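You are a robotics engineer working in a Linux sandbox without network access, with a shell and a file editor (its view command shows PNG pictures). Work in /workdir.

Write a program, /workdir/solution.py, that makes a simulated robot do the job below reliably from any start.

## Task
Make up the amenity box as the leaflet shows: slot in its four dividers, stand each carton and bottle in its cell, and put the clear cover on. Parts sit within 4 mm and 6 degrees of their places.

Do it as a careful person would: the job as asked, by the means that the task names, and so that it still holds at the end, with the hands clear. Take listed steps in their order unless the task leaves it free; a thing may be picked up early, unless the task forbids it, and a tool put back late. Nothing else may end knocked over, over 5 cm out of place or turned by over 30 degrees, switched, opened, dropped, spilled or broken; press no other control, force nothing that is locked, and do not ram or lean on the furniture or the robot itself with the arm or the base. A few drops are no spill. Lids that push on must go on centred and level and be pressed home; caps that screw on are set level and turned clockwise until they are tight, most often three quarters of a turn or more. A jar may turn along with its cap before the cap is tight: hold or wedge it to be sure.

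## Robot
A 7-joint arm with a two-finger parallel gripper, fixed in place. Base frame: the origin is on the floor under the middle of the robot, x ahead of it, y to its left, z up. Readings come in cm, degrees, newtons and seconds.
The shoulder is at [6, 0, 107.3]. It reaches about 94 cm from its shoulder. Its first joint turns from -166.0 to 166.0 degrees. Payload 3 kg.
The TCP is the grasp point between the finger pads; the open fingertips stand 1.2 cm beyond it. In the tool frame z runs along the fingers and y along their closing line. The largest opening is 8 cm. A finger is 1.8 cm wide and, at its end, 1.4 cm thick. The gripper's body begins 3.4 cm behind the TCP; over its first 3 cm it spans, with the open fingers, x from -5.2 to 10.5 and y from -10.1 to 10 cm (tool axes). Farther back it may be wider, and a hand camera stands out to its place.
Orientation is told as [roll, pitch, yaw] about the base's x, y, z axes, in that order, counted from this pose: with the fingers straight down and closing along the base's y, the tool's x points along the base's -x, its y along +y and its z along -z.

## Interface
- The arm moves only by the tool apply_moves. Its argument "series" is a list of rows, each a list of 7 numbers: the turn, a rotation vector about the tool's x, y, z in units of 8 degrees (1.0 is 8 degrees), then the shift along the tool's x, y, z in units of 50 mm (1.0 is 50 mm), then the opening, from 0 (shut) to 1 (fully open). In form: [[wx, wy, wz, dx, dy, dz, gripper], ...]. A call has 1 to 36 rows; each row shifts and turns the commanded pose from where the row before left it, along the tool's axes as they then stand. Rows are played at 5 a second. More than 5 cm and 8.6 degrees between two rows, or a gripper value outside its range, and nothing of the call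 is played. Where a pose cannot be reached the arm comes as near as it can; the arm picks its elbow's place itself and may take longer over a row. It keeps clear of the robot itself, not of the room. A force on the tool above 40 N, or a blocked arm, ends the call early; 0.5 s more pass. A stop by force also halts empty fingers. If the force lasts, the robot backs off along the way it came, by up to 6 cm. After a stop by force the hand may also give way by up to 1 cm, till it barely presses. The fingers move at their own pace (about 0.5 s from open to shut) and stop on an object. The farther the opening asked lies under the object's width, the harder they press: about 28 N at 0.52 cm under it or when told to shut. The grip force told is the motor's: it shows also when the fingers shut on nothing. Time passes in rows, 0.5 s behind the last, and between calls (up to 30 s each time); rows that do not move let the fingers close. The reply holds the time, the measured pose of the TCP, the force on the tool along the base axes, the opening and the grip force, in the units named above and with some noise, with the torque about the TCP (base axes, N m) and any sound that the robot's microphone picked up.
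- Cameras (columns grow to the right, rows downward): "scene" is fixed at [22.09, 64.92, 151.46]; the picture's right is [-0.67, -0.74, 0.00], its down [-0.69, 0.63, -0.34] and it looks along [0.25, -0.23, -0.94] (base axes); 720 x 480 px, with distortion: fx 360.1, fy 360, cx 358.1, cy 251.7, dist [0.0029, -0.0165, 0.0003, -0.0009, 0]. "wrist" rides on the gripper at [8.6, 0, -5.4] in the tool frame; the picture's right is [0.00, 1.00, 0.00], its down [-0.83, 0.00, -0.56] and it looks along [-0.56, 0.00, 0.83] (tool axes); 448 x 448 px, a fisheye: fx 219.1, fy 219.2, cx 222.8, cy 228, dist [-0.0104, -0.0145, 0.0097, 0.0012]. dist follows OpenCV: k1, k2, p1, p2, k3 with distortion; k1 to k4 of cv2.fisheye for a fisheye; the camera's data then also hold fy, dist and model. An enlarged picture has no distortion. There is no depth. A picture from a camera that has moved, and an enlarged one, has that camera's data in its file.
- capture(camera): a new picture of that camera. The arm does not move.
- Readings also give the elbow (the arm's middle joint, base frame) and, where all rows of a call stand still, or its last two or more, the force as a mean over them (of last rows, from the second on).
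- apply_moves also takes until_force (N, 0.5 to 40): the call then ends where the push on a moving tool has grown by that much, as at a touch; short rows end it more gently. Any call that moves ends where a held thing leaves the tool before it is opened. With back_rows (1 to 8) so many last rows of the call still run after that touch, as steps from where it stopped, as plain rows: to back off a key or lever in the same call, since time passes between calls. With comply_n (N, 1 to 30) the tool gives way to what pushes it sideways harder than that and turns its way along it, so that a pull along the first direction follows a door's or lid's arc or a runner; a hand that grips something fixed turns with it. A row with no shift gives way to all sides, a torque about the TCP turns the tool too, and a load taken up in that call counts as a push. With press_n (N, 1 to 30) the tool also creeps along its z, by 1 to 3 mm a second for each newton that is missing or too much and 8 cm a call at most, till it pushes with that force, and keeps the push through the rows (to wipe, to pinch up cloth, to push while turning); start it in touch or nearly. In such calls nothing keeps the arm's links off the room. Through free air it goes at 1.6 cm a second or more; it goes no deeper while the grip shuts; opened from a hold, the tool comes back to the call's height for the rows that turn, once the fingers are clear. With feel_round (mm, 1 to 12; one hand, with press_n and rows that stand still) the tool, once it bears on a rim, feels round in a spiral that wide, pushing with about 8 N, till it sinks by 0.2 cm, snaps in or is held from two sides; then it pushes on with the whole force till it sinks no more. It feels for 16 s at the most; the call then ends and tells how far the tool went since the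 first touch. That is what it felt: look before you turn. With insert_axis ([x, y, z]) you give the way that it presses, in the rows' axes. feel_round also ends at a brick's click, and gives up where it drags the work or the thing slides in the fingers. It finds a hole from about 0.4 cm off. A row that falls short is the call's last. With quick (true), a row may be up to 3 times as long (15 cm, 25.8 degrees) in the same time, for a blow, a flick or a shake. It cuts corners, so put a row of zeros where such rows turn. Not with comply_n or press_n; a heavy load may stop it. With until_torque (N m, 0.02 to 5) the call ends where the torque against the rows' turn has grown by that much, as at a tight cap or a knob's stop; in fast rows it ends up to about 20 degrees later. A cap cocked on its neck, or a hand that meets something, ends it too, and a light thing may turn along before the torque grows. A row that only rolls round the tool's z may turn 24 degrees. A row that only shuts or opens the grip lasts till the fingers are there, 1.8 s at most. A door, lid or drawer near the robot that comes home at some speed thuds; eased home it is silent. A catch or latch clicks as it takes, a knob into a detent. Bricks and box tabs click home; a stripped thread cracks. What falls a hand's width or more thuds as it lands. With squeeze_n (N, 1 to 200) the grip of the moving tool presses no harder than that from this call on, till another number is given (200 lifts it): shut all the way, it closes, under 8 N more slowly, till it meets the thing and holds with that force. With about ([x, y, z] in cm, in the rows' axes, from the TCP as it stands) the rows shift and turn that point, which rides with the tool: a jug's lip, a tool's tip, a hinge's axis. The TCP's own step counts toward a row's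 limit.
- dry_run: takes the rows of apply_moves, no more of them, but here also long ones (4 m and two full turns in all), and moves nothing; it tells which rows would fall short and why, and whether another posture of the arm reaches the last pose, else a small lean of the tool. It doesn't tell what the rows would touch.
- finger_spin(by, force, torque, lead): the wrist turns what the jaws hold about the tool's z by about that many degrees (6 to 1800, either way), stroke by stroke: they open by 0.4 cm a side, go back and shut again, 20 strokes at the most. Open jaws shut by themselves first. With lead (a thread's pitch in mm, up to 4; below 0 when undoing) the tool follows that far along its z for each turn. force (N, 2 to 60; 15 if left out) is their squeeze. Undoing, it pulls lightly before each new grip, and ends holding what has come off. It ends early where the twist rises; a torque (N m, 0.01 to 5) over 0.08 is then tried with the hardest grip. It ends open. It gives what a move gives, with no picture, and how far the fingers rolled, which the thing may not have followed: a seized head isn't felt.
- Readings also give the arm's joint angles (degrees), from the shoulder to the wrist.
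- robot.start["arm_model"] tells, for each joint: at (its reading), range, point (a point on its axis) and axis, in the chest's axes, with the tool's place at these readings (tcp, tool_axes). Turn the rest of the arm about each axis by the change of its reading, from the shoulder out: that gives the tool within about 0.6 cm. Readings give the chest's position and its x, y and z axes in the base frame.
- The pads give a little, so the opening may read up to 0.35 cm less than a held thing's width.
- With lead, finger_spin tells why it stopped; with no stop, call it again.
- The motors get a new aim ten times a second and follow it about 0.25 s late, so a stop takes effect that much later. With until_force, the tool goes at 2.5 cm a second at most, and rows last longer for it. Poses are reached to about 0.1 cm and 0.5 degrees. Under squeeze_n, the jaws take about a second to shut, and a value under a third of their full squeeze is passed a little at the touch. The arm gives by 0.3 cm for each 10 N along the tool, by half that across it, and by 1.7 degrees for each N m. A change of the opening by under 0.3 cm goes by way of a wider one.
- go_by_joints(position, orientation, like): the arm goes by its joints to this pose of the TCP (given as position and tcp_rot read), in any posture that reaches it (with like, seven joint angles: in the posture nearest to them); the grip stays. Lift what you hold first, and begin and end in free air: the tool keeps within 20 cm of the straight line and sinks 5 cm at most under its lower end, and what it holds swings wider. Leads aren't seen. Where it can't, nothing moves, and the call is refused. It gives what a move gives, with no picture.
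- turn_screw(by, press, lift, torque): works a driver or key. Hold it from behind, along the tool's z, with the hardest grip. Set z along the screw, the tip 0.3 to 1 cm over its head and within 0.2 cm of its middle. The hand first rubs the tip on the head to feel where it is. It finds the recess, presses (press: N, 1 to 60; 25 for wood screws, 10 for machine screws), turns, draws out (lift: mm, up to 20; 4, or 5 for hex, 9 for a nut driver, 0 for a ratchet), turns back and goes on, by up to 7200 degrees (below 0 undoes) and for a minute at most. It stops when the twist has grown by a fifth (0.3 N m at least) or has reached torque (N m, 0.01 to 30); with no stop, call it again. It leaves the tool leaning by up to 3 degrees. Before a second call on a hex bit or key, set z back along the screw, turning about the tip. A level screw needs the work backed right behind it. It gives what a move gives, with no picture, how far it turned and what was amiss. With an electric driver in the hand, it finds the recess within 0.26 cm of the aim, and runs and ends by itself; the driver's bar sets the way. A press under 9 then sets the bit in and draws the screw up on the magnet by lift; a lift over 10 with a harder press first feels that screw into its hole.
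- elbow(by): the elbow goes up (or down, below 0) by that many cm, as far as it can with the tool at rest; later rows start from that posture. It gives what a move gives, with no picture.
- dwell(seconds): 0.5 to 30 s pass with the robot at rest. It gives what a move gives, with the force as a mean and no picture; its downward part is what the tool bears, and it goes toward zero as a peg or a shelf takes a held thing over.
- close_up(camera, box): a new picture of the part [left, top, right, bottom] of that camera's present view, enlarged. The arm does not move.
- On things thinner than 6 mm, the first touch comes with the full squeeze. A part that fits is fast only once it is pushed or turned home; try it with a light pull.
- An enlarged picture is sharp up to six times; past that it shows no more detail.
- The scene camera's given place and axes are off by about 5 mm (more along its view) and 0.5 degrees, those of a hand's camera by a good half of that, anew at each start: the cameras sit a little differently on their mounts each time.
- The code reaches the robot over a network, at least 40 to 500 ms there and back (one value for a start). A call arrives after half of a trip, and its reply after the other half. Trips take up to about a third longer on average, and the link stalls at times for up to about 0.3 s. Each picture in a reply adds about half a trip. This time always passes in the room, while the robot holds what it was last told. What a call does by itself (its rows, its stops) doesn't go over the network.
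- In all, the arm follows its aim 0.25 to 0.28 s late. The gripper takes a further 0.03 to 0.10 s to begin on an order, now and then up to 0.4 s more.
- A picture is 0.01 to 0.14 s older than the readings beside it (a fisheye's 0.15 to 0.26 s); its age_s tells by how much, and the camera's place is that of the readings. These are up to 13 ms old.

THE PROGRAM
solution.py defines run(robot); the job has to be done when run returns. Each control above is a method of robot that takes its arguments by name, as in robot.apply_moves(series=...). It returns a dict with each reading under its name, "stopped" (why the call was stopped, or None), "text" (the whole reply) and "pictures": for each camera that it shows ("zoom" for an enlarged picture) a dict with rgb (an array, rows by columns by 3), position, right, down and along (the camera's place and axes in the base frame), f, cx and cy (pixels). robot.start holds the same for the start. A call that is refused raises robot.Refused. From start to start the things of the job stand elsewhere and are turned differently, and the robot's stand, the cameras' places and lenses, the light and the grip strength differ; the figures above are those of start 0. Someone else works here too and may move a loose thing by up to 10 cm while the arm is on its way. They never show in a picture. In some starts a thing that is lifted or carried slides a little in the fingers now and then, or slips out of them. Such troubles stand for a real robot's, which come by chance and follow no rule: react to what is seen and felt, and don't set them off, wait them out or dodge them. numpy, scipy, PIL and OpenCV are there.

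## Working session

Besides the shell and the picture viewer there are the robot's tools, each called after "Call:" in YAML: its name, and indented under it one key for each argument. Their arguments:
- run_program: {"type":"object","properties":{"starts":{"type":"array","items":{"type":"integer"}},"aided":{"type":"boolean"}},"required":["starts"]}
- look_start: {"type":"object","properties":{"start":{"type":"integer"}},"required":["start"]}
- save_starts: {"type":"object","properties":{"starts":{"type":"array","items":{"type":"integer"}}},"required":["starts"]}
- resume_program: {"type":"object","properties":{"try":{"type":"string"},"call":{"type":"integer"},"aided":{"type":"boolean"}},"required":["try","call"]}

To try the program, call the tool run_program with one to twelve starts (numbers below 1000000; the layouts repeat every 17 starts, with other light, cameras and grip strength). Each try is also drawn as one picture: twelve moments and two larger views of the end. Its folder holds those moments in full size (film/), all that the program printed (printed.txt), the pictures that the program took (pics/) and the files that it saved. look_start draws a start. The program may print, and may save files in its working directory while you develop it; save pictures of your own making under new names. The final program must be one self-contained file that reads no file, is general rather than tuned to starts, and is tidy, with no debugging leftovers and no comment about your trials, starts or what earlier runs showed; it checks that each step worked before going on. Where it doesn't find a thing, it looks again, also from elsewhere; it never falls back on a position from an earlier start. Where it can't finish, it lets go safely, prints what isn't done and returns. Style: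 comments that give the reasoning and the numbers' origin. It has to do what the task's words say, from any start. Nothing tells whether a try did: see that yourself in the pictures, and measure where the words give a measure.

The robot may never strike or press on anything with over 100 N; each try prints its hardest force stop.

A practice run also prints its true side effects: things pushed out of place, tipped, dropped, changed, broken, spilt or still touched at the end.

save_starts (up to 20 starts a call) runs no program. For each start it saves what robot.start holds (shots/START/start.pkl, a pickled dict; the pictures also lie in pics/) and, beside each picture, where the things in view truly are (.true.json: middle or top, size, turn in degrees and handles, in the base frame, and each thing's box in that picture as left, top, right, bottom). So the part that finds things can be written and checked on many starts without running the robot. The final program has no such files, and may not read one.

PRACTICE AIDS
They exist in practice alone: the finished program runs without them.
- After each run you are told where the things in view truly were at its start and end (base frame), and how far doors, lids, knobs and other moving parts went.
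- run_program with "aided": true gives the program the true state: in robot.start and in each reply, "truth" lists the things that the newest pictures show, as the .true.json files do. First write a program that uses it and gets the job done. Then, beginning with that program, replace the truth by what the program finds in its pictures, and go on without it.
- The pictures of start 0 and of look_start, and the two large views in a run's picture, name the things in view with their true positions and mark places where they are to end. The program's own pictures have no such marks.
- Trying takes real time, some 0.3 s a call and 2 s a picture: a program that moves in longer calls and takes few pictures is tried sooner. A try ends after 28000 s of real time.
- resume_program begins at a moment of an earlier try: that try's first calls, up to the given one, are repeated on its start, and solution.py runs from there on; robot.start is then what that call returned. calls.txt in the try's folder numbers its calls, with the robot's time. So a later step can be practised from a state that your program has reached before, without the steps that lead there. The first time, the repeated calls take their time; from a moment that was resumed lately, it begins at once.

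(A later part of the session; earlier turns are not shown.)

```bash
cd /workdir; cat src/40_arm.py src/50_bench.py
```

```text
# ----------------------------------------------------------------------------------------------
# The arm: reach, clearance and moves.
# ----------------------------------------------------------------------------------------------

DOWN = np.diag([-1.0, 1.0, -1.0])  # the tool's axes at orientation [0, 0, 0]
FULL_OPENING = 8.0
# From the arm model: the wrist lies 20.7 behind the TCP and 8.8 off the tool's axis, and gets
# 71.9 from the shoulder; 0.9 of that is kept back, since a straight elbow steers badly.
WRIST_BACK, WRIST_ASIDE, MAX_STRETCH = 20.7, 8.8, 71.0
SPIN_RANGE = (-112.0, 202.0)  # the last joint's range less 7 degrees, as the hand's yaw against the arm's heading


class Trouble(Exception):
    """A step did not work out; the caller looks again and decides."""


def tool_pose(position, yaw, lean=(0, 0, 0)):
    """Fingers down and leaned by a rotation vector (degrees), then turned till the camera looks toward yaw."""
    return pose(position, turn(Z, yaw)[:3, :3] @ Rotation.from_rotvec(lean, degrees=True).as_matrix() @ DOWN)


def yaw_and_lean(T):
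    """The inverse of tool_pose."""
    lean = unit(np.cross(-Z, T[:3, 2])) * angle(-Z, T[:3, 2])
    yaw = heading(Rotation.from_rotvec(-lean, degrees=True).apply(-T[:3, 0]))
    return yaw, turn(Z, -yaw)[:3, :3] @ lean


def solid_blocks(blocks, poses):
    """Middles, axes and half sizes of the blocks at each of the poses."""
    poses = np.reshape(poses, (-1, 4, 4))
    middles = np.einsum("kij,nj->kni", poses[:, :3, :3], blocks.mean(1)) + poses[:, None, :3, 3]
    halves = (blocks[:, 1] - blocks[:, 0]) / 2
    return middles.reshape(-1, 3), np.repeat(poses[:, :3, :3], len(blocks), 0), np.tile(halves, (len(poses), 1))


class Obstacles:
    ENOUGH = 2.0  # wider gaps are not told apart

    def __init__(self, solids):
        """solids: (blocks, pose) pairs."""
        self.middles, self.axes, self.halves = map(np.concatenate, zip(*[solid_blocks(*s) for s in solids]))
        self.extents = np.einsum("nij,nj->ni", np.abs(self.axes), self.halves)

    def clearance(self, blocks, poses):
        """The least gap to the blocks at any of the poses, below zero where they overlap. It is the
        widest separation along the 15 axes that can part two blocks, so it never overstates."""
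        middles, axes, halves = solid_blocks(blocks, poses)
        extents = np.einsum("nij,nj->ni", np.abs(axes), halves)
        i, j = np.nonzero((np.abs(middles[:, None] - self.middles) - extents[:, None] - self.extents).max(2) < self.ENOUGH)
        if not len(i):
            return self.ENOUGH
        a, b = axes[i].transpose(0, 2, 1), self.axes[j].transpose(0, 2, 1)
        ways = np.concatenate([a, b, unit(np.cross(a[:, :, None], b[:, None]).reshape(-1, 9, 3) + 1e-7)], 1)
        apart = (np.abs(ways @ (middles[i] - self.middles[j])[..., None]) - np.abs(ways @ axes[i]) @ halves[i][..., None]
                 - np.abs(ways @ self.axes[j]) @ self.halves[j][..., None])
        return float(min(self.ENOUGH, apart.max(1).min()))


class Arm:
    def __init__(self, robot):
        self.robot = robot
        self.shoulder = np.array(robot.start["chest position"]) + robot.start["arm_model"]["point"][0]
        self.grip = float(np.clip(robot.start["gripper_width"] / FULL_OPENING, 0, 1))
        self.bias = np.eye(4)
        self.take(robot.start)

    def take(self, reply):
        self.reply = reply
        axes = Rotation.from_euler("xyz", reply["tcp_rot"], degrees=True).as_matrix() @ DOWN
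        self.at = pose(reply["position"], axes) @ self.bias
        self.scatter = np.eye(4)
        self.opening = reply["gripper_width"]
        self.force = np.array(reply.get("mean force", reply["contact_force"]), float)
        return reply

    def correct(self, T):
        """The readings stray up to 1 mm from the pose that a picture tells, which is the one that the parts are seen from."""
        self.bias, self.at = self.bias @ inverse(self.at) @ T, T

    # Where the hand can be.

    def polar(self, point):
        """Distance and heading from the shoulder's axis."""
        v = np.asarray(point)[:2] - self.shoulder[:2]
        return float(np.linalg.norm(v)), heading(v)

    def around(self, radius, bearing, z):
        return np.r_[self.shoulder[:2] + radius * turn(Z, bearing)[:2, 0], z]

    def stretch(self, T):
        """How far the wrist has to be from the shoulder, at the least."""
        x, y, z = apply(inverse(T), self.shoulder)
        return float(np.hypot(np.hypot(x, y) - WRIST_ASIDE, z + WRIST_BACK))

    def spin(self, T):
        middle = np.mean(SPIN_RANGE)
        return middle + wrap(yaw_and_lean(T)[0] - self.polar(T[:3, 3])[1] - middle)

    def reaches(self, T):
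        return 25.0 < self.stretch(T) < MAX_STRETCH and SPIN_RANGE[0] < self.spin(T) < SPIN_RANGE[1]

    def swing(self, A, B):
        """Poses from A to B, with the hand spinning the way that its last joint allows. The line is straight,
        which keeps a load over the dresser, unless it is long enough to cut in toward the robot."""
        ends = np.array([[*T[:3, 3], *self.polar(T[:3, 3]), self.spin(T), *yaw_and_lean(T)[1]] for T in (A, B)])
        change = ends[1] - ends[0]
        n = int(max(gap(A, B)[0] / 3.5, abs(change[4] + change[5]) / 7.5, np.linalg.norm(change[6:]) / 5)) + 1
        return [tool_pose((x, y, z) if abs(change[4]) < 75 else self.around(r, bearing, z), bearing + spin, lean)
                for x, y, z, r, bearing, spin, *lean in ends[0] + np.linspace(0, 1, n + 1)[1:, None] * change]

    # Moves.

    def rows(self, path, step, sweep=8.0):
        """Rows from the measured pose through the poses of path, by at most step cm and sweep degrees,
        each with the pose that it leads to."""
        rows, last = [], self.at @ self.scatter
        for goal in path:
            distance, degrees = gap(last, goal)
            n = max(1, int(np.ceil(max(distance / step, degrees / sweep))))
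            stops = [between(last, goal, i / n) for i in range(n + 1)]
            for A, B in zip(stops, stops[1:]):
                v = untwist(inverse(A) @ B)
                rows.append(([*(np.degrees(v[3:]) / 8).tolist(), *(v[:3] / 5).tolist(), self.grip], B))
            last = goal
        return rows

    def still(self, n):
        return [[0.0] * 6 + [self.grip]] * n

    def play(self, rows, **options):
        return self.take(self.robot.apply_moves(series=rows, **options))

    def follow(self, path, step=4.0, rest=0, **options):
        """Moves through the poses and rests for that many rows. False if a stop ended it; a row that
        merely falls short is no stop, so the arrival is checked too."""
        while len(path):
            rows = self.rows(path, step)
            now, later = rows[:32], rows[32:]
            if self.play([row for row, _ in now] + self.still(0 if later else rest), **options)["stopped"]:
                return False
            distance, degrees = gap(self.at, now[-1][1])
            if distance > 0.8 or degrees > 3:
                raise Trouble(f"the arm ended {distance:.1f} cm and {degrees:.0f} degrees from its aim")
            # Friction scatters each landing by about 0.5 mm; making up for all of that would double the next one's.
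            limits = np.repeat([0.06, np.radians(0.2)], 3)
            self.scatter = twist(np.clip(0.6 * untwist(inverse(self.at) @ now[-1][1]), -limits, limits))
            path = [T for _, T in later]
        return True

    def set_opening(self, width, **options):
        self.grip = float(np.clip(width / FULL_OPENING, 0, 1))
        self.play(self.still(1), **options)
# ----------------------------------------------------------------------------------------------
# What is known of the dresser and the things on it, how it is found out, and the way between them.
# ----------------------------------------------------------------------------------------------

DRESSER_HEIGHT = 80.0  # a first guess for the search; calibrate() measures it
# From here the whole depth of the dresser shows above the fingers, which pass over the 29 cm leaflet.
SURVEY_RADIUS, SURVEY_HEIGHT = 62.0, 36.0
CARRY_HEIGHT = 8.0  # 1 cm over the tallest part but the cover's knob, wherever it may have been moved to


def raised(T, by):
    return shift(z=by) @ T


def footing(T):
    """The level frame at T's origin, in which a thing on the ground slides and turns."""
    along = T[:3, 0] if abs(T[2, 0]) < 0.7 else T[:3, 1]
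    return pose(T[:3, 3]) @ turn(Z, heading(along))


class Eye:
    """The wrist camera."""

    def __init__(self, robot, arm):
        self.robot, self.arm, self.mount = robot, arm, Mount()
        self.lens = View(robot.start["pictures"]["wrist"], self.mount)
        self.seat = inverse(arm.at) @ self.lens.told

    def view(self, picture):
        view = View(picture, self.mount, opening=self.arm.opening)
        view.hand = view.told @ inverse(self.seat)
        self.arm.correct(view.hand)
        return view

    def wide(self):
        return self.view(self.robot.capture(camera="wrist")["pictures"]["wrist"])

    def close(self, points):
        """An enlarged picture round the points, as far as they lie inside the lens's disc."""
        pixels = self.lens.pixels(apply(inverse(self.arm.at @ self.seat @ self.mount.fix), points))
        low, high = np.clip([pixels.min(0) - 10, pixels.max(0) + 10], 30, self.lens.size - 30)
        grow = np.maximum(0, 50 - (high - low)) / 2
        box = [float(v) for v in (*(low - grow), *(high + grow))]
        return self.view(self.robot.close_up(camera="wrist", box=box)["pictures"]["zoom"])


class Bench:
    def __init__(self, robot):
        self.robot, self.arm = robot, Arm(robot)
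        self.eye = Eye(robot, self.arm)
        self.leaflet, self.box, self.rack = fixtures()
        self.parts = parts()
        self.ground = DRESSER_HEIGHT
        self.top = None  # the dresser's top: its middle with y toward the wall, and its half length and depth
        self.load = None  # the part in the hand, and its pose in the tool's frame

    # What stands where.

    def standing(self, but=()):
        skip = [*but, *(self.load or ())[:1]]
        return [t for t in (self.leaflet, self.box, self.rack, *self.parts)
                if not (t.lost or t in skip or t.holder and t.holder.lost)]

    def screens(self, *but):
        """What may hide a thing from the camera."""
        load = [(self.load[0].shape, self.arm.at @ self.load[1])] if self.load and self.load[0] not in but else []
        return [(t.shape, t.pose) for t in self.standing(but)] + load

    def solids(self, *but):
        return [(LEAFLET_BULK if t is self.leaflet else t.shape.hulls, t.pose) for t in self.standing(but)]

    def obstacles(self, *but):
        """The things, the dresser and the wall."""
        solids = self.solids(*but)
        if self.top is None:
            return Obstacles(solids + [(block(400, 400, (-9, 0))[None], shift(z=self.ground))])
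        T, (length, depth) = self.top
        return Obstacles(solids + [(np.array([block(2 * length + 2, 2 * depth + 2, (-80, 0)),
                                              block(400, (depth, depth + 20), (-80, 150))]), T)])

    def on_dresser(self, shape, T, margin):
        top, half = self.top
        return (np.abs(apply(inverse(top) @ T, shape.corners)[:, :2]) < np.array(half) - margin).all()

    def contents(self, thing, T):
        """The parts that stand in the thing, and their poses if it is at T."""
        return [(p, T @ inverse(thing.pose) @ p.pose) for p in self.parts if p.holder is thing]

    def move(self, thing, T):
        """Notes the thing's new pose; the parts that stand in it go along."""
        for part, moved in self.contents(thing, T):
            part.pose = moved
        thing.pose, thing.lost = T, False

    # The way.

    def route(self, goal):
        """Up, across and down to the goal: as low as is clear, and drawn in toward the robot where the leaflet is near."""
        arm, obstacles = self.arm, self.obstacles()
        bodies = [(hand_blocks(max(arm.opening, arm.grip * FULL_OPENING)), np.eye(4))]
        if self.load:
            bodies.append((self.load[0].shape.hulls, self.load[1]))
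        corners = np.concatenate([apply(T, spread(*b.T)) for blocks, T in bodies for b in blocks])
        hang = max(-(corners @ T[2, :3]).min() for T in (arm.at, goal))
        lowest = self.ground + CARRY_HEIGHT + hang
        for rise, pull in sorted(itertools.product((0, 2.5, 6, 12, 22), (0, 4, 9, 16)), key=sum):
            ends = [raised(T, max(0, lowest + rise - T[2, 3])) for T in (arm.at, goal)]
            inner = [shift(*(-pull * unit((T[:3, 3] - arm.shoulder)[:2]))) @ T for T in ends]
            across = arm.swing(*inner)
            if pull:
                across = arm.swing(ends[0], inner[0]) + across + arm.swing(inner[1], ends[1])
            if (all(map(arm.reaches, across[:-1]))
                    and all(obstacles.clearance(blocks, np.array(across) @ T) > 0.8 for blocks, T in bodies)):
                # Each corner comes twice: the arm lags, and would cut it without that pause.
                return [ends[0], ends[0], *across, ends[1], goal]
        raise Trouble("there is no clear way for the hand")

    def clear_of_things(self, T):
        """A pose for a look, drawn in toward the robot as far as it takes to stay clear of the leaflet."""
        obstacles, inward = self.obstacles(), -unit((T[:3, 3] - self.arm.shoulder)[:2])
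        options = [shift(*(pull * inward)) @ T for pull in range(0, 25, 3)]
        return next((P for P in options if self.arm.reaches(P) and obstacles.clearance(hand_blocks(FULL_OPENING), P) > 1.2), options[-1])

    def go(self, goal):
        if not self.arm.follow(self.route(goal), rest=2):
            raise Trouble(f"the move was stopped: {self.arm.reply['stopped']}")

    # Finding things.

    def judge(self, thing, views, T, slide=1.2):
        """Fits the thing, sliding and swivelling on its ground from T. Returns how well edges and colours agree, and its pose."""
        screens = self.screens(thing) + [(p.shape, moved) for p, moved in self.contents(thing, T)]
        T, share = fit(views, thing.shape, T, (slide, slide, 0, 0, 0, thing.swivel(T, slide)), screens, footing(T))
        return share * thing.looks(views, T, screens), T

    def find(self, thing, plan, views, rests=None):
        """The best (agreement, pose) among the plan's candidates that stand clear of the other things."""
        obstacles, found = self.obstacles(thing), [(0.0, None)]
        for rest in rests or [thing.upright]:
            clear = (T for _, T in itertools.islice(plan.candidates(thing, rest), 200)
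                     if (self.top is None or self.on_dresser(thing.shape, T, -5)) and obstacles.clearance(thing.shape.hulls, T) > -0.8)
            for T in itertools.islice(clear, 4):
                for yaw in (0, 180) if thing.period == 360 else (0,):  # colours may not tell its ends apart
                    middle = pose(apply(T, thing.shape.middle))
                    start = middle @ turn(Z, yaw) @ inverse(middle) @ T
                    found.append(self.judge(thing, views, start))
        return max(found, key=lambda f: f[0])

    def first_bearing(self):
        """Where the box or a long carton shows best in the first pictures."""
        views = [View(self.robot.start["pictures"]["scene"], Mount()), self.eye.wide()]
        plan = Plan(views, [*self.arm.shoulder[:2], self.ground], 90)
        marked = [self.box] + [p for p in self.parts if p.shape is DENTAL]
        found = [c for thing in marked for c in itertools.islice(plan.candidates(thing, thing.upright), 1)]
        return self.arm.polar((max(found, key=lambda c: c[0])[1] if found else self.arm.at)[:3, 3])[1]

    def overview(self, bearing):
        """A wide and an enlarged picture from high up."""
        self.go(tool_pose(self.arm.around(SURVEY_RADIUS, bearing, self.ground + SURVEY_HEIGHT), bearing))
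        field = [self.arm.around(r, bearing + d, self.ground) for r in (54, 95) for d in (-17, 17)]
        return self.eye.wide(), self.eye.close(field)

    def find_box(self):
        """Looks where the first pictures point, then farther and farther round. Returns the pictures."""
        first = self.first_bearing()
        for bearing in first + np.array([0, 30, -30, 65, -65, 100, -100, 140, -140]):
            if abs(bearing) < 150:
                wide, close = self.overview(bearing)
                self.eye.mount.balance([close])
                agreement, T = self.find(self.box, Plan([wide], self.arm.around(72, bearing, self.ground), 45), [close, wide])
                if agreement > 0.3:
                    self.move(self.box, T)
                    return
        raise Trouble("the box is nowhere to be seen")

    def outline_dresser(self, plan):
        """The smallest rectangle round the wood-coloured ground; the wall stands along its far side."""
        wood = ndimage.binary_opening(plan.layer(("wood",), 0) > 0.55, iterations=3)
        labels, _ = ndimage.label(ndimage.binary_dilation(wood, iterations=12))
        patch = wood & (labels == np.argmax(np.bincount(labels[wood])))
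        middle, sides, yaw = cv2.minAreaRect(plan.points[patch][:, :2].astype(np.float32))
        T = shift(*middle, self.ground) @ turn(Z, yaw + 90 * (sides[0] < sides[1]))
        if apply(inverse(T), self.arm.shoulder)[1] > 0:
            T = T @ turn(Z, 180)
        self.top = T, (max(sides) / 2, min(sides) / 2)

    def calibrate(self):
        """Measures how the camera sits on the hand, and the box's pose with the dresser's height. Spinning the
        hand tells the camera's sideways error from the box's, and leaning it does the same for the height."""
        arm, T, views = self.arm, self.box.pose, []
        radius, bearing = arm.polar(T[:3, 3])
        for spin, back, height, pitch in ((-85, 4, 16, 0), (0, 8, 13, -25), (0, 3, 16, 0), (85, 4, 16, 0), (180, 6, 16, 20)):
            self.go(self.clear_of_things(tool_pose(arm.around(radius - back, bearing, self.ground + height), bearing + spin, pitch * Y)))
            views.append(self.eye.close(apply(T, BOX.corners)))
        # Only the ribs and the partition tell the box's front from its back.
        ways = [[fit([v], BOX, T @ turn(Z, yaw), (1.3, 1.3, 0.8, 0, 0, 3)) for v in views] for yaw in (0, 180)]
        fits = max(ways, key=lambda way: sum(share for _, share in way))
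        if np.mean([share for _, share in fits]) < 0.5:
            raise Trouble("the box does not show clearly")
        T = fits[0][0]

        def misses(x):
            seen = [inverse(v.pose @ twist(x[4:])) @ T @ twist([*x[:3], 0, 0, x[3]]) for v in views]
            return np.concatenate([(apply(S, BOX.corners) - apply(inverse(v.pose) @ F, BOX.corners)).ravel()
                                   for S, v, (F, _) in zip(seen, views, fits)] + [x[4:7] * 0.1, x[7:] * 10])

        x = least_squares(misses, np.zeros(10), loss="soft_l1", f_scale=0.1).x
        T, self.eye.mount.fix = T @ twist([*x[:3], 0, 0, x[3]]), self.eye.mount.fix @ twist(x[4:])
        for reach, blurs in ((0.4, (0.1, 0.05)), (0.2, (0.04, 0.02)), (0.2, (0.02,))):
            x, _ = adjust([Track(v, BOX, T, reach) for v in views],
                          lambda x: [inverse(v.pose @ twist(x[6:])) @ T @ twist(x[:6]) for v in views],
                          [1, 1, 1, 0, 0, 0.05, 0.5, 0.5, 0.5, 0.01, 0.01, 0.01], blurs)
            T, self.eye.mount.fix = T @ twist(x[:6]), self.eye.mount.fix @ twist(x[6:])
        self.box.pose, self.ground = T, T[2, 3]

    def survey(self):
        """Finds everything. The parts lie within 40 degrees of the box, and each shows from two or three of the stops."""
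        self.find_box()
        bearing = self.arm.polar(self.box.pose[:3, 3])[1]
        wides, closes = zip(*[self.overview(bearing + d) for d in (36, 18, 0, -18, -36)])
        self.eye.mount.balance(closes)
        plan = Plan(wides, self.box.pose[:3, 3], 55)
        self.outline_dresser(plan)
        if not (self.spot(self.leaflet, plan, closes) and self.spot(self.box, plan, closes)):
            raise Trouble("the leaflet or the box does not show")
        self.calibrate()
        plan = Plan(wides, self.box.pose[:3, 3], 55)  # again, with the camera's true place and the dresser's height
        for thing in (self.leaflet, self.rack, *self.parts[:3:-1]):
            self.spot(thing, plan, closes)

    def spot(self, thing, plan, views, rests=None):
        """Notes where the thing is, if it shows well enough."""
        agreement, T = self.find(thing, plan, views, rests)
        note(f"spot {thing.name[:7]} {agreement:.2f}", T is not None and (T[:3, 3], T[2, :3].round(2))) if rests or agreement < 0.35 else 0  #D
        if agreement < 0.2:
            return False
        if thing.place is None and thing.pose is not None:  # the box and the rack look much the same from either end
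            T = min(T, T @ turn(Z, 180), key=lambda way: gap(way, thing.pose)[1])
        self.move(thing, T)
        if thing.shape is FULL_RACK:  # from here on the dividers are things of their own
            thing.shape = RACK
            for divider, place in zip(self.parts, IN_RACK):
                divider.pose, divider.holder, divider.lost = T @ place, thing, False
        return True

    def views_round(self, centre, radius):
        """Enlarged pictures of the ground round the centre from four sides, each some 30 degrees off the vertical."""
        bearing, views = self.arm.polar(centre)[1], []
        for spin in sorted((-80, 0, 80, 170), reverse=bool(self.arm.spin(self.arm.at) > 45)):
            spot = centre - 7 * turn(Z, bearing + spin)[:3, 0] + 22 * Z
            self.go(self.clear_of_things(tool_pose(spot, bearing + spin)))
            views.append(self.eye.close(centre + circle(radius, 0)))
        return views

    def search(self, thing):
        """Looks for a thing that is not where it was: from three sides round there, then over the whole dresser."""
        arm, views = self.arm, []
        if thing.pose is not None:
            centre = np.r_[apply(thing.pose, thing.shape.middle)[:2], self.ground]
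            radius, bearing = arm.polar(centre)
            for aside, back, spin in ((0, 8, 0), (12, 12, -25), (-12, 12, 25)):
                spot = arm.around(np.clip(radius - back, 45, 68), bearing + aside, self.ground + 26)
                self.go(self.clear_of_things(tool_pose(spot, bearing + spin)))
                views.append(self.eye.close(centre + circle(12 + thing.shape.size.max() / 3, 0)))
            if self.spot(thing, Plan(views, centre, 18), views, thing.rests()):
                return
        centre = self.box.pose[:3, 3]
        wides, closes = zip(*[self.overview(arm.polar(centre)[1] + d) for d in (-45, -27, -9, 9, 27, 45)])
        if not self.spot(thing, Plan(wides, centre, 65), closes, thing.rests()):
            raise Trouble(f"the {thing.name} is nowhere to be seen")
```

```bash
cd /workdir; cat src/60_plan.py
```

```text
# ----------------------------------------------------------------------------------------------
# Choosing a grasp that suits both where a part is and where it is to go.
# ----------------------------------------------------------------------------------------------

HOVER = 4.5  # how far over a grasp the hand stops for a last look
LET_GO = 0.8  # how much the jaws open to let go
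# A finger is too thick for the gap beside a carton, so a carton is let go once it is well inside its cell,
# and slides the rest of the way: this far at the most.
MAX_SLIDE = 1.8
ROLLS = [s * roll for roll in (10, 17, 24, 30, 33, 36) for s in (1, -1)]


@contextlib.contextmanager
def supposing(things, **state):
    """Changes what is known of the things while a plan is tried out."""
    before = [dict(vars(t)) for t in things]
    for thing in things:
        vars(thing).update(state)
    try:
        yield
    finally:
        for thing, was in zip(things, before):
            vars(thing).update(was)


class Grasp:
    def __init__(self, tool, width, cost, approach, span):
        """tool: the tool's pose in the part's frame; width: the part's between the pads. approach, span: the
        same before the jaws shut, if they meet the part askew and turn it."""
        self.tool, self.width, self.cost, self.approach, self.span = tool, width, cost, approach, span


def holds(part, T):
    """Where the part at T can be held from above: a frame on its top, with z out of it and y the jaws'
    closing line, the part's width and height there, and a cost."""
    shape, up = part.shape, T[2, :3]
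    if shape.cylinders and up[2] > 0.7:  # by the bottle's cap or the cover's knob, from any side
        for yaw in range(0, 360, 15):
            yield shift(z=shape.high[2]) @ turn(Z, yaw), 2 * shape.cylinders[-1][0], shape.high[2] - shape.cylinders[0][1], 0
    elif shape is BOTTLE:  # lying, by the top of its body
        radius, _, shoulder = shape.cylinders[0]
        up = unit(up * [1, 1, 0])
        for along in (Z, -Z):
            yield pose((shoulder - 1.4) * Z + radius * up, np.c_[along, np.cross(up, along), up]), 2 * radius, 2 * radius, 0
    else:
        low, high = shape.blocks[0]
        up = np.sign(up) * (np.abs(up) == np.abs(up).max())
        for across in (X, Y, Z, -X, -Y, -Z):
            axes = np.c_[np.cross(across, up), across, up]
            length, width, height = (high - low) @ np.abs(axes)
            for offset in (0, 1.5, -1.5, 3, -3, 4.5, -4.5, 6, -6, 7.8, -7.8):
                if not across @ up and width < FULL_OPENING - 1.5 and abs(offset) <= max(length / 2 - 1.2, 0):
                    unseen = length / 2 + offset > 10.8  # its end would lie past the camera's view
                    yield pose((low + high) / 2, axes) @ shift(offset, 0, height / 2), width, height, abs(offset) / 3 + width / 2 + 2 * unseen


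def grasps(part, T, rolls):
    """The hand may pitch in the plane between the jaws. The fingertips reach 1.5 cm down the part, the
    height of the pads, or 1.1 where the hand has to stay higher. For a carton out of reach otherwise,
    the hand may also roll; the shutting jaws then tip the carton square to them."""
    stances = [(1.5, 0), (1.1, 0)] + [(1.5 + p / 300, s * p) for p in (10, 20, 32, 45) for s in (1, -1)]
    for (top, width, height, cost), (depth, pitch) in itertools.product(holds(part, T), stances):
        dip = TIP * np.cos(np.radians(pitch)) + 0.9 * abs(np.sin(np.radians(pitch)))  # of the fingers' lowest corner
        z = max(TIP - depth, dip + 0.12 - height)
        tool, cost = tool_pose(z * Z, 0, pitch * Y), cost + abs(pitch) / 8 + (depth < 1.5)
        for roll in rolls:
            rolled = shift(z=-depth / 2) @ turn(X, roll) @ shift(z=depth / 2) @ tool
            span = (width + depth * abs(np.sin(np.radians(roll)))) / np.cos(np.radians(roll))
            yield Grasp(top @ tool, width, cost + abs(roll) / 4, top @ rolled, span)


def alike(part, T):
    """The poses in which the part looks as it does at T."""
    return [T @ turn(Z, yaw) for yaw in range(0, 360, part.period or 15)]


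class Planner(Bench):
    def strain(self, T):
        """A cost for nearing the arm's limits at T or over it; infinite beyond them."""
        if not (self.arm.reaches(T) and self.arm.reaches(raised(T, 8))) or T[2, 2] > -0.6:
            return np.inf
        return (abs(self.arm.spin(T) - np.mean(SPIN_RANGE)) / 140) ** 4 + max(0, self.arm.stretch(T) - MAX_STRETCH + 2) / 2

    def room(self, obstacles, T, opening):
        """The hand's clearance at T and on the way down to it."""
        return obstacles.clearance(hand_blocks(opening), [raised(T, z) for z in (0, 1.5, 4, 7)])

    def opening_for(self, obstacles, T, width):
        """The widest opening with which the jaws get round the part, and a cost for how tight that is."""
        for cost, play in enumerate((1.8, 1.2, 0.7)):
            room = self.room(obstacles, T, min(width + play, FULL_OPENING))
            if room > 0.25 or (room > 0.1 and T[2, 3] < self.ground + 1.8):
                return min(width + play, FULL_OPENING), cost + 2 * max(0, 0.8 - room)
        return None, np.inf

    def slide_for(self, obstacles, T, width, most):
        """How far over T the hand has to let go so as to touch nothing; infinite if that is more than most."""
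        for slide in np.arange(0, most + 0.01, 0.15):
            if obstacles.clearance(hand_blocks(width + LET_GO), raised(T, slide)) > 0.15:
                return slide if self.room(obstacles, raised(T, slide), width + LET_GO) > 0.1 else np.inf
        return np.inf

    def plan(self, part, targets, most, rolls=(0,)):
        """The cheapest (grasp, opening, target) for the (cost, pose) targets, which come cheapest first, or None.
        The costs only add up, so a pair is dropped as soon as it cannot win."""
        obstacles, best, least = self.obstacles(part), None, np.inf
        for grasp in sorted(grasps(part, part.pose, rolls), key=lambda g: g.cost) if targets else ():
            if grasp.cost + targets[0][0] >= least:
                break
            taking = grasp.cost + self.strain(part.pose @ grasp.approach)
            if taking + targets[0][0] >= least:
                continue
            opening, tightness = self.opening_for(obstacles, part.pose @ grasp.approach, grasp.span)
            for more, T in targets:
                cost = taking + tightness + more
                if cost >= least:
                    break
                cost += self.strain(T @ grasp.tool)
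                if cost < least:
                    cost += 1.5 * self.slide_for(obstacles, T @ grasp.tool, grasp.width, most)
                if cost < least:
                    best, least = (grasp, opening, T), cost
        return best

    def plan_packing(self, part):
        return self.plan(part, [(0, T) for T in alike(part, self.box.pose @ part.place)], MAX_SLIDE)

    def free_spots(self, part, rest, reserved=(), count=40):
        """The best (cost, pose) pairs for setting the part down as in rest: near to where it is, well within
        the arm's reach, and with room round it for the fingers. reserved: more solids to stay clear of."""
        obstacles, spots = Obstacles([*self.solids(part), *reserved]), []
        rest = shift(*-apply(rest, part.shape.middle)[:2]) @ rest
        corners = apply(rest, part.shape.corners)
        bulk = np.array([[corners.min(0) - 0.5, corners.max(0) + 0.5]])
        here = part.pose[:3, 3]
        bearing = self.arm.polar(here)[1]
        for radius, aside, yaw in itertools.product(range(52, 78, 3), range(-36, 37, 3), range(0, 180, 30) if part.period else [0]):
            T = pose(self.arm.around(radius, bearing + aside, self.ground)) @ turn(Z, bearing + yaw)
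            if self.on_dresser(part.shape, T @ rest, 2.5):
                room = obstacles.clearance(bulk, T)
                if room > 0.6:
                    spots.append((np.linalg.norm(T[:3, 3] - here) / 10 + 3 * (obstacles.ENOUGH - room), T))
        turns = range(0, 360, 180 if part.period else 45)
        return [(cost, T @ turn(Z, yaw) @ rest) for cost, T in sorted(spots, key=lambda spot: spot[0])[:count] for yaw in turns]

    def plan_parking(self, part, reserved=()):
        """A move to a free spot, from which the part can then be packed."""
        spots = self.free_spots(part, np.eye(4), reserved)
        for _ in range(4):
            plan = self.plan(part, spots, 0.3)
            if not plan and part.shape in CARTONS:
                plan = self.plan(part, spots, 0.3, ROLLS)
            if not plan:
                return None
            with supposing([part], pose=plan[2]):
                if self.plan_packing(part):
                    return plan
            spots = [(cost, T) for cost, T in spots if gap(T, plan[2])[0] > 5]
        return None

    def plan_clearing(self, part):
        """Another loose part that keeps the hand from this one, and a move that takes it out of the way."""
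        loose = [p for p in self.standing([part]) if p in self.parts and not p.holder]
        with supposing(loose, lost=True):
            plan = self.plan_packing(part) or self.plan_parking(part)
        if plan:
            grasp, opening, T = plan
            hands = [(hand_blocks(opening), raised(H, z)) for H in (part.pose @ grasp.approach, T @ grasp.tool) for z in (0, 3)]
            room = Obstacles(hands).clearance
            for other in sorted(loose, key=lambda p: room(p.shape.hulls, p.pose)):
                move = room(other.shape.hulls, other.pose) < 0.5 and self.plan_parking(other, hands)
                if move:
                    return other, move
        return None

    def roomier_box(self):
        """The least shift and turn of the box that lets the hand pass the leaflet at each place still to be filled;
        None if it passes already, or if nothing near is free. The box stays within 4 cm and 15 degrees."""
        leaflet = Obstacles([(LEAFLET_BULK, self.leaflet.pose)])
        others = Obstacles(self.solids(self.box, *[p for p in self.parts if p.holder is self.box]))
        hands = [[p.place @ tool_pose((0, 0, p.shape.high[2] - 0.3), yaw) for yaw in (0, 180)]
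                 for p in self.parts if not p.packed and p.shape in (PLAIN, GROOVED, DENTAL)]
        moves = spread(np.arange(-3, 3.1, 0.5), np.arange(-4, 4.1, 0.5), np.arange(-15, 16, 5))
        costs = np.hypot(moves[:, 0], moves[:, 1]) + np.abs(moves[:, 2]) / 8
        for room in (0.8, 0.3):
            for x, y, yaw in moves[np.argsort(costs)]:
                T = self.box.pose @ shift(x, y) @ turn(Z, yaw)
                if all(max(leaflet.clearance(hand_blocks(3), T @ H) for H in pair) > 0.3 + room / 2 * any((x, y, yaw)) for pair in hands):
                    if not any((x, y, yaw)):
                        return None
                    if np.hypot(x, y) <= 4 and self.on_dresser(BOX, T, 1) and others.clearance(BOX.hulls[:1], T) > room:
                        return T
        return None

    def plan_dragging(self):
        """If the box needs more room: where to, and the tool's pose on one of its long walls with the jaws' opening."""
        goal = self.roomier_box()
        if goal is None:
            return None
        obstacles = self.obstacles(self.box, *[p for p in self.parts if p.holder is self.box])
        inside = Obstacles([(p.shape.hulls, p.pose) for p in self.parts if p.holder is self.box] + [(BOX.hulls[:2], self.box.pose)])
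        tools = [tool_pose((x, side * (INNER_Y + WALL / 2), RIM - 0.3), yaw)
                 for x in (0, -1.5, 1, -6.5, 4.8) for side in (-1, 1) for yaw in (0, 180)]  # clear of the ribs
        for opening in (WALL + 1.4, WALL + 0.7):
            for tool in sorted(tools, key=lambda tool: self.strain(self.box.pose @ tool) + abs(tool[0, 3]) / 3):
                if (all(self.strain(T @ tool) < np.inf and self.room(obstacles, T @ tool, opening) > 0.3 for T in (self.box.pose, goal))
                        and self.room(inside, self.box.pose @ tool, opening) > 0.2):
                    return goal, tool, opening
        return None
```

```bash
cd /workdir; cat src/70_hand.py src/80_main.py; cat dev/h.py dev/e9.py dev/e10.py dev/st.py dev/shots.py dev/lib.py dev/ed.py
```

```text
# ----------------------------------------------------------------------------------------------
# Handling one part: taking it, carrying it, lowering it into its place.
# ----------------------------------------------------------------------------------------------

# Cartons keep their shape up to 18 N and stay dented after 30; the bottles get the same care.
SOFT, SOFT_GRIP, FIRM_GRIP = (*CARTONS, BOTTLE), 12, 28
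TOUCH = 4  # N: just over the noise of the force reading, and enough for a slot's lead-in to steer a part
PRESS_HOME = 12  # N


class Handler(Planner):
    width = 0.0  # of what is held, between the pads

    def sight(self, thing, slide=0.7):
        """Looks closely from where the hand is, and notes the thing's pose; or that it is no longer about where it was."""
        if thing.holder:
            self.sight(thing.holder)
        view, screens = self.eye.close(apply(thing.pose, thing.shape.corners)), self.screens(thing)
        swivel = thing.swivel(thing.pose, slide)
        spans = (slide, 0.15, 0, 6, 0, swivel / 2) if thing.holder else (slide, slide, 0, 0, 0, swivel)  # it can lean in a clip
        T, share = refit([view], thing.shape, thing.pose, np.divide(spans, 3), spans, screens, footing(thing.pose))
        note(f"sight {thing.name[:7]} {share:.2f} {thing.looks([view], T, screens):.2f}", untwist(inverse(thing.pose) @ T) * [10, 10, 10, 57.3, 57.3, 57.3])  #D
        # The colours count for less here: seen this steeply, a part's side mirrors its surroundings.
        if share < 0.5 or thing.looks([view], T, screens) < 0.12:
            thing.lost = True
            raise Trouble(f"the {thing.name} is no longer where it was")
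        if thing.holder:  # the jaws will set it straight again
            T = T @ turn(X, -np.degrees(untwist(inverse(thing.pose) @ T)[3]))
        self.move(thing, T)

    def reach_for(self, thing, tool, opening):
        """Brings the open jaws to a pose given in the thing's frame, after a last look at it."""
        arm = self.arm
        arm.grip = opening / FULL_OPENING
        self.go(raised(thing.pose @ tool, HOVER))
        self.sight(thing)
        goal = thing.pose @ tool
        arm.follow([raised(goal, 2.5)] * 2)
        if not arm.follow([goal], step=0.4, rest=1, until_force=6):
            thing.lost = True
            raise Trouble(f"the hand touched something on its way to the {thing.name}")

    def shut_on(self, thing, width, force):
        arm, opening = self.arm, self.arm.opening
        arm.set_opening(0, squeeze_n=force)
        arm.play(arm.still(2))
        note(f"closed {arm.opening} of {width:.2f}")  #D
        if not max(0.15, width - 0.45) < arm.opening < width + 0.25:  # the pads give by up to 0.35
            arm.set_opening(opening)
            thing.lost = True
            raise Trouble(f"the jaws did not shut on the {thing.name}")
        self.width = width

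    def pick(self, part, grasp, opening):
        arm = self.arm
        self.reach_for(part, grasp.approach, opening)
        # The pads centre the part between them and square it up; the rest of the landing's error stays.
        off = untwist(inverse(arm.at) @ part.pose @ grasp.approach) * [1, 0, 1, 0, 1, 0]
        self.shut_on(part, grasp.width, SOFT_GRIP if part.shape in SOFT else FIRM_GRIP)
        self.load, part.holder, part.packed = (part, twist(off) @ inverse(grasp.tool)), None, False
        self.carry([raised(arm.at, 1.2)], 0.4)  # slowly out of a clip or slot
        self.carry(self.route(arm.at)[:1])

    def carry(self, path, step=3.0, **options):
        """As Arm.follow, and makes sure that the part is still held."""
        arrived = self.arm.follow(path, step, **options)
        if self.arm.opening < max(0.15, self.width - 0.5) or "left the tool" in (self.arm.reply["stopped"] or ""):
            (part, held), self.load = self.load, None
            part.pose, part.lost = self.arm.at @ held, True
            note("SLIP", part.name, part.pose[:3, 3] - self.ground * Z, self.arm.reply["clock"])  #D
            raise Trouble(f"the {part.name} slipped out of the fingers")
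        return arrived

    def bring(self, goal):
        if not self.carry(self.route(goal), rest=2):
            raise Trouble(f"the move was stopped: {self.arm.reply['stopped']}")

    def measure_load(self):
        """Finds how the part sits in the hand now, since it may slide and pivot between the pads. Returns the pictures."""
        part, held = self.load
        corners = apply(held, part.shape.corners)
        crops = [corners]
        if np.ptp(corners[:, 0]) > 12 > 3 * np.ptp(corners[:, 1]):  # seen edge on, its ends need enlarging one by one
            ends = corners[np.argsort(corners[:, 0])]
            crops = [np.r_[end, end + 3 * side * X + 1.5 * Y, end - 1.5 * Y] for end, side in ((ends[:4], 1), (ends[4:], -1))]
        views = [self.eye.close(apply(self.arm.at, np.r_[crop, crop + 0.8 * Z])) for crop in crops]
        hand, screens = views[0].hand, self.screens(part)
        down = unit(hand[:3, 1] * hand[2, 1] - Z)  # in the plane of the pads
        pivot = pose(hand[:3, 3], np.c_[np.cross(hand[:3, 1], down), hand[:3, 1], down])
        swivel = 6 if part.shape is COVER else 0.7 * bool(part.period)  # a round knob can spin in the jaws

        def trial(move, spans):
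            T, share = fit(views, part.shape, pivot @ move @ inverse(pivot) @ hand @ held, spans, screens, pivot)
            return share + 0.1 * part.looks(views, T, screens), T

        score, T = trial(np.eye(4), (0.15, 0.1, 0.1, 0.7, 1.5, min(swivel, 1.5)))
        # Its parallel edges give many near fits, so a slide is searched piecemeal, and has to fit clearly better.
        slid = max((trial(shift(z=z) @ turn(Y, pitch), (0.5, 0.05, 0.3, 0.5, 3, swivel))
                    for z in (-0.3, 0.15, 0.6, 1.05) for pitch in (-9, -4.5, 0, 4.5, 9)), key=lambda t: t[0])
        note(f"load {score:.2f} {slid[0]:.2f}", *[untwist(inverse(hand) @ P @ inverse(held)) * [10, 10, 10, 57.3, 57.3, 57.3] for P in (T, slid[1])[:1 + (slid[0] > score + 0.03)]])  #D
        if slid[0] > max(score + 0.05, 0.75):
            score, T = slid
        if score > 0.4:
            self.load = part, inverse(hand) @ T
        return views

    def measure_box(self, views=()):
        views = [*views, self.eye.close(apply(self.box.pose, BOX.corners))]
        T, share = refit(views, BOX, self.box.pose, (0.12, 0.12, 0, 0, 0, 0.6), (0.8, 0.8, 0, 0, 0, 3), self.screens(self.box))
        note(f"box {share:.2f}", untwist(inverse(self.box.pose) @ T)[[0, 1, 5]] * [10, 10, 57.3])  #D
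        if share < 0.45:
            self.box.lost = True
            raise Trouble("the box is no longer where it was")
        self.move(self.box, T)
        return views[-1]

    def put_in(self, place):
        """Lowers the held part into its place, given in the box's frame, and lets go."""
        arm, part = self.arm, self.load[0]

        def hand_at(height):
            return raised(self.box.pose @ place, height) @ inverse(self.load[1])

        # Heights over its seat: where the part meets the box's walls, and where it first meets anything.
        walls = RIM - place[2, 3]
        top = max([RIM] + [apply(p.pose, p.shape.corners)[:, 2].max() - self.ground for p in self.parts if p.packed])
        over = top - place[2, 3]
        entry = walls if part.shape in (PLAIN, GROOVED) else over if part.shape is COVER else SHEET_HEIGHT
        self.bring(hand_at(over + 2.5))
        self.measure_box(self.measure_load())
        for attempt in range(4):
            self.carry([hand_at(over + 1.0)] * 2)
            self.carry([hand_at(entry + 0.8)], 0.4, rest=1, until_force=TOUCH)
            self.measure_box(self.measure_load())
            slide = self.slide_for(self.obstacles(), hand_at(0), self.width, MAX_SLIDE + 0.3)
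            if slide == np.inf:
                raise Trouble(f"the hand has no room to let go of the {part.name}")
            self.carry([hand_at(entry + 0.5)], 0.2)
            inside = max(slide, walls - 0.7)
            for _ in range(2):  # the slot's lead-in may push hard enough for one stop
                if self.carry([hand_at(inside)], 0.1, until_force=TOUCH):
                    break
                note("stop", arm.force, arm.reply["torque"])  #D
            self.measure_load()
            miss = apply(arm.at @ self.load[1], part.shape.corners) - apply(raised(self.box.pose @ place, inside), part.shape.corners)
            note(f"slide {slide:.2f} high {miss[:, 2].min():.2f} {miss[:, 2].max():.2f}", arm.force)  #D
            if miss[:, 2].max() < 0.4:
                break
        else:
            raise Trouble(f"the {part.name} does not go into its place")
        if slide < inside:
            self.carry([hand_at(slide or -0.15)], 0.2, until_force=TOUCH)
            note("end", (inverse(self.box.pose @ place) @ arm.at @ self.load[1])[:3, 3] * 10, arm.force)  #D
        if part.shape is COVER:
            self.carry([raised(arm.at, -0.6)], 0.1, until_force=PRESS_HOME - TOUCH)
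            note("pressed", (inverse(self.box.pose @ place) @ arm.at @ self.load[1])[:3, 3] * 10, arm.force)  #D
        part.holder = self.box
        self.let_go(self.box.pose @ place)

    def set_down(self, T):
        """Lowers the held part till it stands on the dresser at T, and lets go."""
        self.bring(raised(T, 2.5) @ inverse(self.load[1]))
        self.measure_load()
        goal = T @ inverse(self.load[1])
        self.carry([raised(goal, 1.0)], 0.4, rest=1, until_force=TOUCH)
        self.carry([raised(goal, -0.1)], 0.1, until_force=TOUCH)
        self.let_go(T)

    def let_go(self, T):
        """Opens just enough, and draws the fingers straight up off the part, which is expected to settle at T."""
        self.arm.set_opening(self.width + LET_GO)
        self.load[0].pose, self.load = T, None
        self.arm.follow([raised(self.arm.at, 2.5)], 0.8)

    def look_in(self, part):
        """Looks into the box from two sides, so that heights show, and notes whether the part sits in its place."""
        radius, bearing = self.arm.polar(self.box.pose[:3, 3])
        views = []
        for spin in sorted((-50, 50), key=lambda spin: abs(spin - self.arm.spin(self.arm.at))):
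            self.go(self.clear_of_things(tool_pose(self.arm.around(radius - 3, bearing, self.ground + 15), bearing + spin)))
            if not views:
                self.measure_box()
            views.append(self.eye.close(apply(part.pose, part.shape.corners)))
        screens, pitch, swivel = self.screens(part), np.clip(60 / part.shape.size[0], 3, 6), 2 * bool(part.period)
        T, share = refit(views, part.shape, part.pose, (0.2, 0.2, 0.05, 2.5, 0.5, swivel), (0.3, 0.3, 0.7, 3, pitch, swivel), screens)
        miss = np.abs(apply(T, part.shape.corners) - apply(part.pose, part.shape.corners)).max(0)
        note(f"look_in {share:.2f} {part.looks(views, T, screens):.2f}", untwist(inverse(part.pose) @ T) * [10, 10, 10, 57.3, 57.3, 57.3], miss * 10)  #D
        part.packed = share > 0.55 and miss[2] < 0.3
        if not part.packed:
            part.holder, part.lost = None, True
            raise Trouble(f"the {part.name} does not sit in its place")

    def drag_box(self, goal, tool, opening):
        """Slides the box over the dresser by a wall."""
        arm = self.arm
        self.reach_for(self.box, tool, opening)
        self.shut_on(self.box, WALL, FIRM_GRIP)
        held = inverse(arm.at) @ self.box.pose
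        arm.follow([goal @ inverse(held)], step=0.3, rest=1, until_force=12)
        T = arm.at @ held
        self.move(self.box, footing(raised(T, self.ground - T[2, 3])))
        arm.set_opening(WALL + LET_GO)
        arm.follow([raised(arm.at, HOVER)], 0.8, rest=2)
        self.sight(self.box)
# ----------------------------------------------------------------------------------------------
# The job.
# ----------------------------------------------------------------------------------------------

MAX_STEPS = 16  # for one part: it takes one if all goes well, and about five to recover from a fall


class Packer(Handler):
    def advance(self, part):
        """Takes the next step toward having the part in its place, whatever state things are in."""
        doubtful = [t for t in (self.box, part.holder, part) if t and t.lost]
        if part.pose is None and part in self.parts[:len(IN_RACK)]:
            doubtful = [self.rack]
        if doubtful:
            self.search(doubtful[0])
        elif self.load:
            self.unload(part)
        elif part.holder is self.box:
            self.look_in(part)
        elif plan := self.plan_dragging():
            self.drag_box(*plan)
        elif plan := self.plan_packing(part):
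            note("PACK", part.name, plan[0].tool[:3, 3], yaw_and_lean(plan[0].tool)[1], plan[1])  #D
            place = inverse(self.box.pose) @ plan[2]
            self.pick(part, *plan[:2])
            self.put_in(place)
        else:
            plan = self.plan_parking(part)
            other, plan = (part, plan) if plan else self.plan_clearing(part) or (part, None)
            if not plan:
                raise Trouble(f"there is no way to take hold of the {part.name}")
            note("PARK", other.name, plan[0].tool[:3, 3], yaw_and_lean(plan[0].approach)[1], plan[1], plan[2][:3, 3])  #D
            self.pick(other, *plan[:2])
            self.set_down(plan[2])

    def unload(self, wanted):
        """After a setback with a part in the hand: packs it if the grasp still allows, else sets it down."""
        part, held = self.load
        part.pose, obstacles = self.arm.at @ held, self.obstacles()

        def cost(T, most):
            return self.strain(T @ inverse(held)) + self.slide_for(obstacles, T @ inverse(held), self.width, most)

        T = min(alike(part, self.box.pose @ part.place), key=lambda T: cost(T, MAX_SLIDE))
        if part is wanted and cost(T, MAX_SLIDE) < np.inf:
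            self.put_in(inverse(self.box.pose) @ T)
        else:
            self.put_aside()

    def put_aside(self):
        part, held = self.load
        part.pose, obstacles = self.arm.at @ held, self.obstacles()
        for rest in part.rests():
            for _, T in self.free_spots(part, rest):
                if self.strain(T @ inverse(held)) + self.slide_for(obstacles, T @ inverse(held), self.width, 0.5) < np.inf:
                    return self.set_down(T)
        raise Trouble(f"there is nowhere to set the {part.name} down")

    def pack(self, part):
        for _ in range(MAX_STEPS):
            try:
                self.advance(part)
            except (Trouble, self.robot.Refused) as trouble:
                print(f"{part.name}: {trouble}")
            if part.packed:
                return True
        return False
import pickle, time
np.set_printoptions(precision=1,suppress=True,linewidth=170)
CUR=[]
import builtins
def note(*a):
    with open('log.txt','a') as f: builtins.print('   ',CUR[0].n if CUR else '',*a,file=f)
LAST=['']
def print(*a,**k):
    note('##',*a); s=' '.join(map(str,a))
    if s!=LAST[0]: builtins.print(CUR[0].n if CUR else '',s[:100],flush=True)
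    LAST[0]=s
class Counted:
    def __init__(s,robot): s._r=robot; s.n=0; s.start=robot.start; s.Refused=robot.Refused; s.truth=None; CUR[:]=[s]
    def __getattr__(s,k):
        f=getattr(s._r,k)
        def g(**kw):
            s.n+=1; r=f(**kw)
            if r.get('truth'): s.truth=r['truth']
            if r.get('stopped') and 'as much as was asked' not in r['stopped']: note('STOP',r['stopped'][:90])
            if r.get('sound') or 'thud' in r.get('text',''): note('SOUND',r.get('sound'))
            return r
        return g
SHOTS=[]
_view=Eye.view
def _v(self,p):
    v=_view(self,p); SHOTS.append(dict(p,rgb=cv2.imencode('.webp',p['rgb'],[cv2.IMWRITE_WEBP_QUALITY,97])[1],tag=str(self.robot.n),hand=v.hand,width=v.opening,fix=self.mount.fix.copy(),wood=self.mount.wood.copy(),truth=self.robot.truth,
        things=[(None if t.lost else t.pose,t.holder and t.holder.name) for t in (BENCH[0].leaflet,BENCH[0].box,BENCH[0].rack,*BENCH[0].parts)],load=BENCH[0].load and (BENCH[0].parts.index(BENCH[0].load[0]),BENCH[0].load[1]))); return v
Eye.view=_v
BENCH=[]
_init=Bench.__init__
def _i(self,robot): _init(self,robot); BENCH[:]=[self]
Bench.__init__=_i
PLAINS=('ground','top','width')
def save(b,tag):
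    st=dict(start={k:v for k,v in b.robot.start.items()},n=b.robot.n,fix=b.eye.mount.fix,wood=b.eye.mount.wood,grip=b.arm.grip,bias=b.arm.bias,**{k:getattr(b,k,None) for k in PLAINS},
        things=[dict(pose=t.pose,holder=t.holder and t.holder.name,lost=t.lost,packed=t.packed) for t in (b.leaflet,b.box,b.rack,*b.parts)],load=b.load and (b.parts.index(b.load[0]),b.load[1]),reply={k:v for k,v in b.arm.reply.items() if k!='pictures'})
    if tag!='survey': st['start']=dict(st['start'],pictures={'wrist':st['start']['pictures']['wrist']})
    pickle.dump(st,open(f'state_{tag}.pkl','wb')); note(f'[state {tag} at call {b.robot.n}]')
def restore(robot,path,cls):
    st=pickle.load(open(path,'rb')); r=Counted(robot); r.start=st['start']; r.n=st['n']; b=cls(r)
    b.eye.mount.fix,b.eye.mount.wood,b.arm.grip,b.arm.bias=[st[k] for k in('fix','wood','grip','bias')]
    for k in PLAINS: setattr(b,k,st.get(k))
    for t,d in zip((b.leaflet,b.box,b.rack,*b.parts),st['things']): vars(t).update(d if isinstance(d,dict) else dict(pose=d[0],holder='rack' if t in b.parts[:4] else None)); t.lost=isinstance(d,dict) and d.get('lost',False); t.holder=t.holder and getattr(b,t.holder)
    b.rack.shape=RACK; b.load=st['load'] and (b.parts[st['load'][0]],st['load'][1]); b.arm.take(st['reply'])
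    return b
def dump(): pickle.dump(SHOTS,open('shots.pkl','wb'))
MAX_STEPS=6
def run(robot):
    b=Packer(Counted(robot)); arm=b.arm
    try:
        b.survey(); save(b,'survey')
        for p in b.parts:
            ok=b.pack(p)
            (note if ok else print)('==',p.name,ok,b.arm.reply['clock'])
            if not ok and b.load: b.put_aside()
        b.overview(arm.polar(b.box.pose[:3,3])[1])
    except Trouble as e:
        print('TROUBLE',e); b.eye.wide()
    finally: dump()
def run(robot):
    b=Packer(Counted(robot)); arm=b.arm; rng=np.random.default_rng(int(abs(robot.start['chest position'][2]*1e3+robot.start['contact_force'][0]*77+robot.start['pictures']['scene']['f']*100)))
    drops=[]
    try:
        b.survey(); save(b,'survey')
        n=rng.integers(0,4)
        for p in b.parts[:n]: b.pack(p)
        for k in [n,*rng.permutation([4,5,6,7,8])[:4],10]:
            p=b.parts[k]; plan=b.plan_packing(p)
            if not plan: continue
            try:
                b.pick(p,*plan[:2]); held=b.load[1]
                path=b.route(raised(plan[2],6)@inverse(held)); m=int(max(0,rng.uniform(-.5,1))*(len(path)-2))
                rows=[r for r,_ in arm.rows(path[:m+1],3)][:30]; arm.grip=(b.width+1)/8
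                rows=[r[:6]+[arm.grip if i>=len(rows)-2 else r[6]] for i,r in enumerate(rows)]
                arm.play(rows+arm.still(2)); p.pose,p.lost,b.load=arm.at@held,True,None
            except Trouble as e: print(e)
            c=np.r_[apply(p.pose,p.shape.middle)[:2],b.ground]; n0=len(SHOTS)
            V=b.views_round(c,12+p.shape.size.max()/3)
            drops.append((k,p.pose.copy(),[s['tag'] for s in SHOTS[n0:]]))
    except Trouble as e:
        print('TROUBLE',e)
    finally: dump(); pickle.dump(drops,open('drops.pkl','wb'))
from shots import *
import time
_n=note
exec(open('/workdir/dev/h.py').read().split('def dump')[0].replace("np.set_printoptions","0 and np.set_printoptions"))
class Dummy:
    start=None; Refused=RuntimeError
def bench(run,tag='survey',done=0):
    b=restore(Dummy(),glob.glob(f'/workdir/runs/{run}*/state_{tag}.pkl')[0],Packer)
    for q in b.parts[:done]: q.pose=b.box.pose@q.place; q.holder=b.box; q.packed=True
    return b
from lib import *
from model import draw
U=np.array([10,10,10,57.3,57.3,57.3])
def note(*a): print('   ',*a)
def shots(run):
    d=glob.glob(f'/workdir/runs/{run}*')[0]
    L=pickle.load(open(f'{d}/shots.pkl','rb')); out={}
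    for s in L:
        if s['rgb'].ndim<3: s['rgb']=cv2.imdecode(s['rgb'],1)
        m=Mount(); m.fix=s['fix']; m.wood=s['wood']; v=View(s,m,s['hand'],s['width']); v.tag=s['tag']; v.raw=s; out[int(s['tag'])]=v
    return out
def state(run,tag): return pickle.load(open(glob.glob(f'/workdir/runs/{run}*/state_{tag}.pkl')[0],'rb'))
def items(v):
    th=[*fixtures(),*parts()]; ld=v.raw['load']; out=[]
    if v.raw['things'][3][0] is not None or v.raw['things'][3][1]: th[2].shape=RACK
    for k,(t,(T,p)) in enumerate(zip(th,v.raw['things'])):
        if ld and ld[0]==k-3: T=v.hand@ld[1]
        if T is not None: out.append((t.shape,T))
    return out
if __name__=='__main__':
    # shots.py RUN cols scale [-]call...   (negative: no overlay)
    S=shots(sys.argv[1])
    if len(sys.argv)==2: print(list(S)); sys.exit()
    mont([draw(S[abs(int(a))],items(S[int(a)]) if int(a)>0 else [],float(sys.argv[3])) for a in sys.argv[4:] if abs(int(a)) in S],int(sys.argv[2]),'/workdir/dev/a.png')
import glob,sys,pickle,json
sys.path.insert(0,'/workdir/dev')
for _f in sorted(glob.glob('/workdir/src/*.py')):
    exec(compile(open(_f).read(),_f,'exec'))
from mont import mont
np.set_printoptions(precision=3,suppress=True,linewidth=170)
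def bright(rgb):
    im=rgb[:,:,::-1].astype(np.float32)
    return np.clip((im/max(np.percentile(im,99.5),60))**.8*250,0,255).astype(np.uint8).copy()
def sub(f,*pairs):
    f='/workdir/'+f; s=open(f).read()
    for a,b in zip(pairs[::2],pairs[1::2]):
        assert a in s,(f,a); s=s.replace(a,b)
    open(f,'w').write(s)
```

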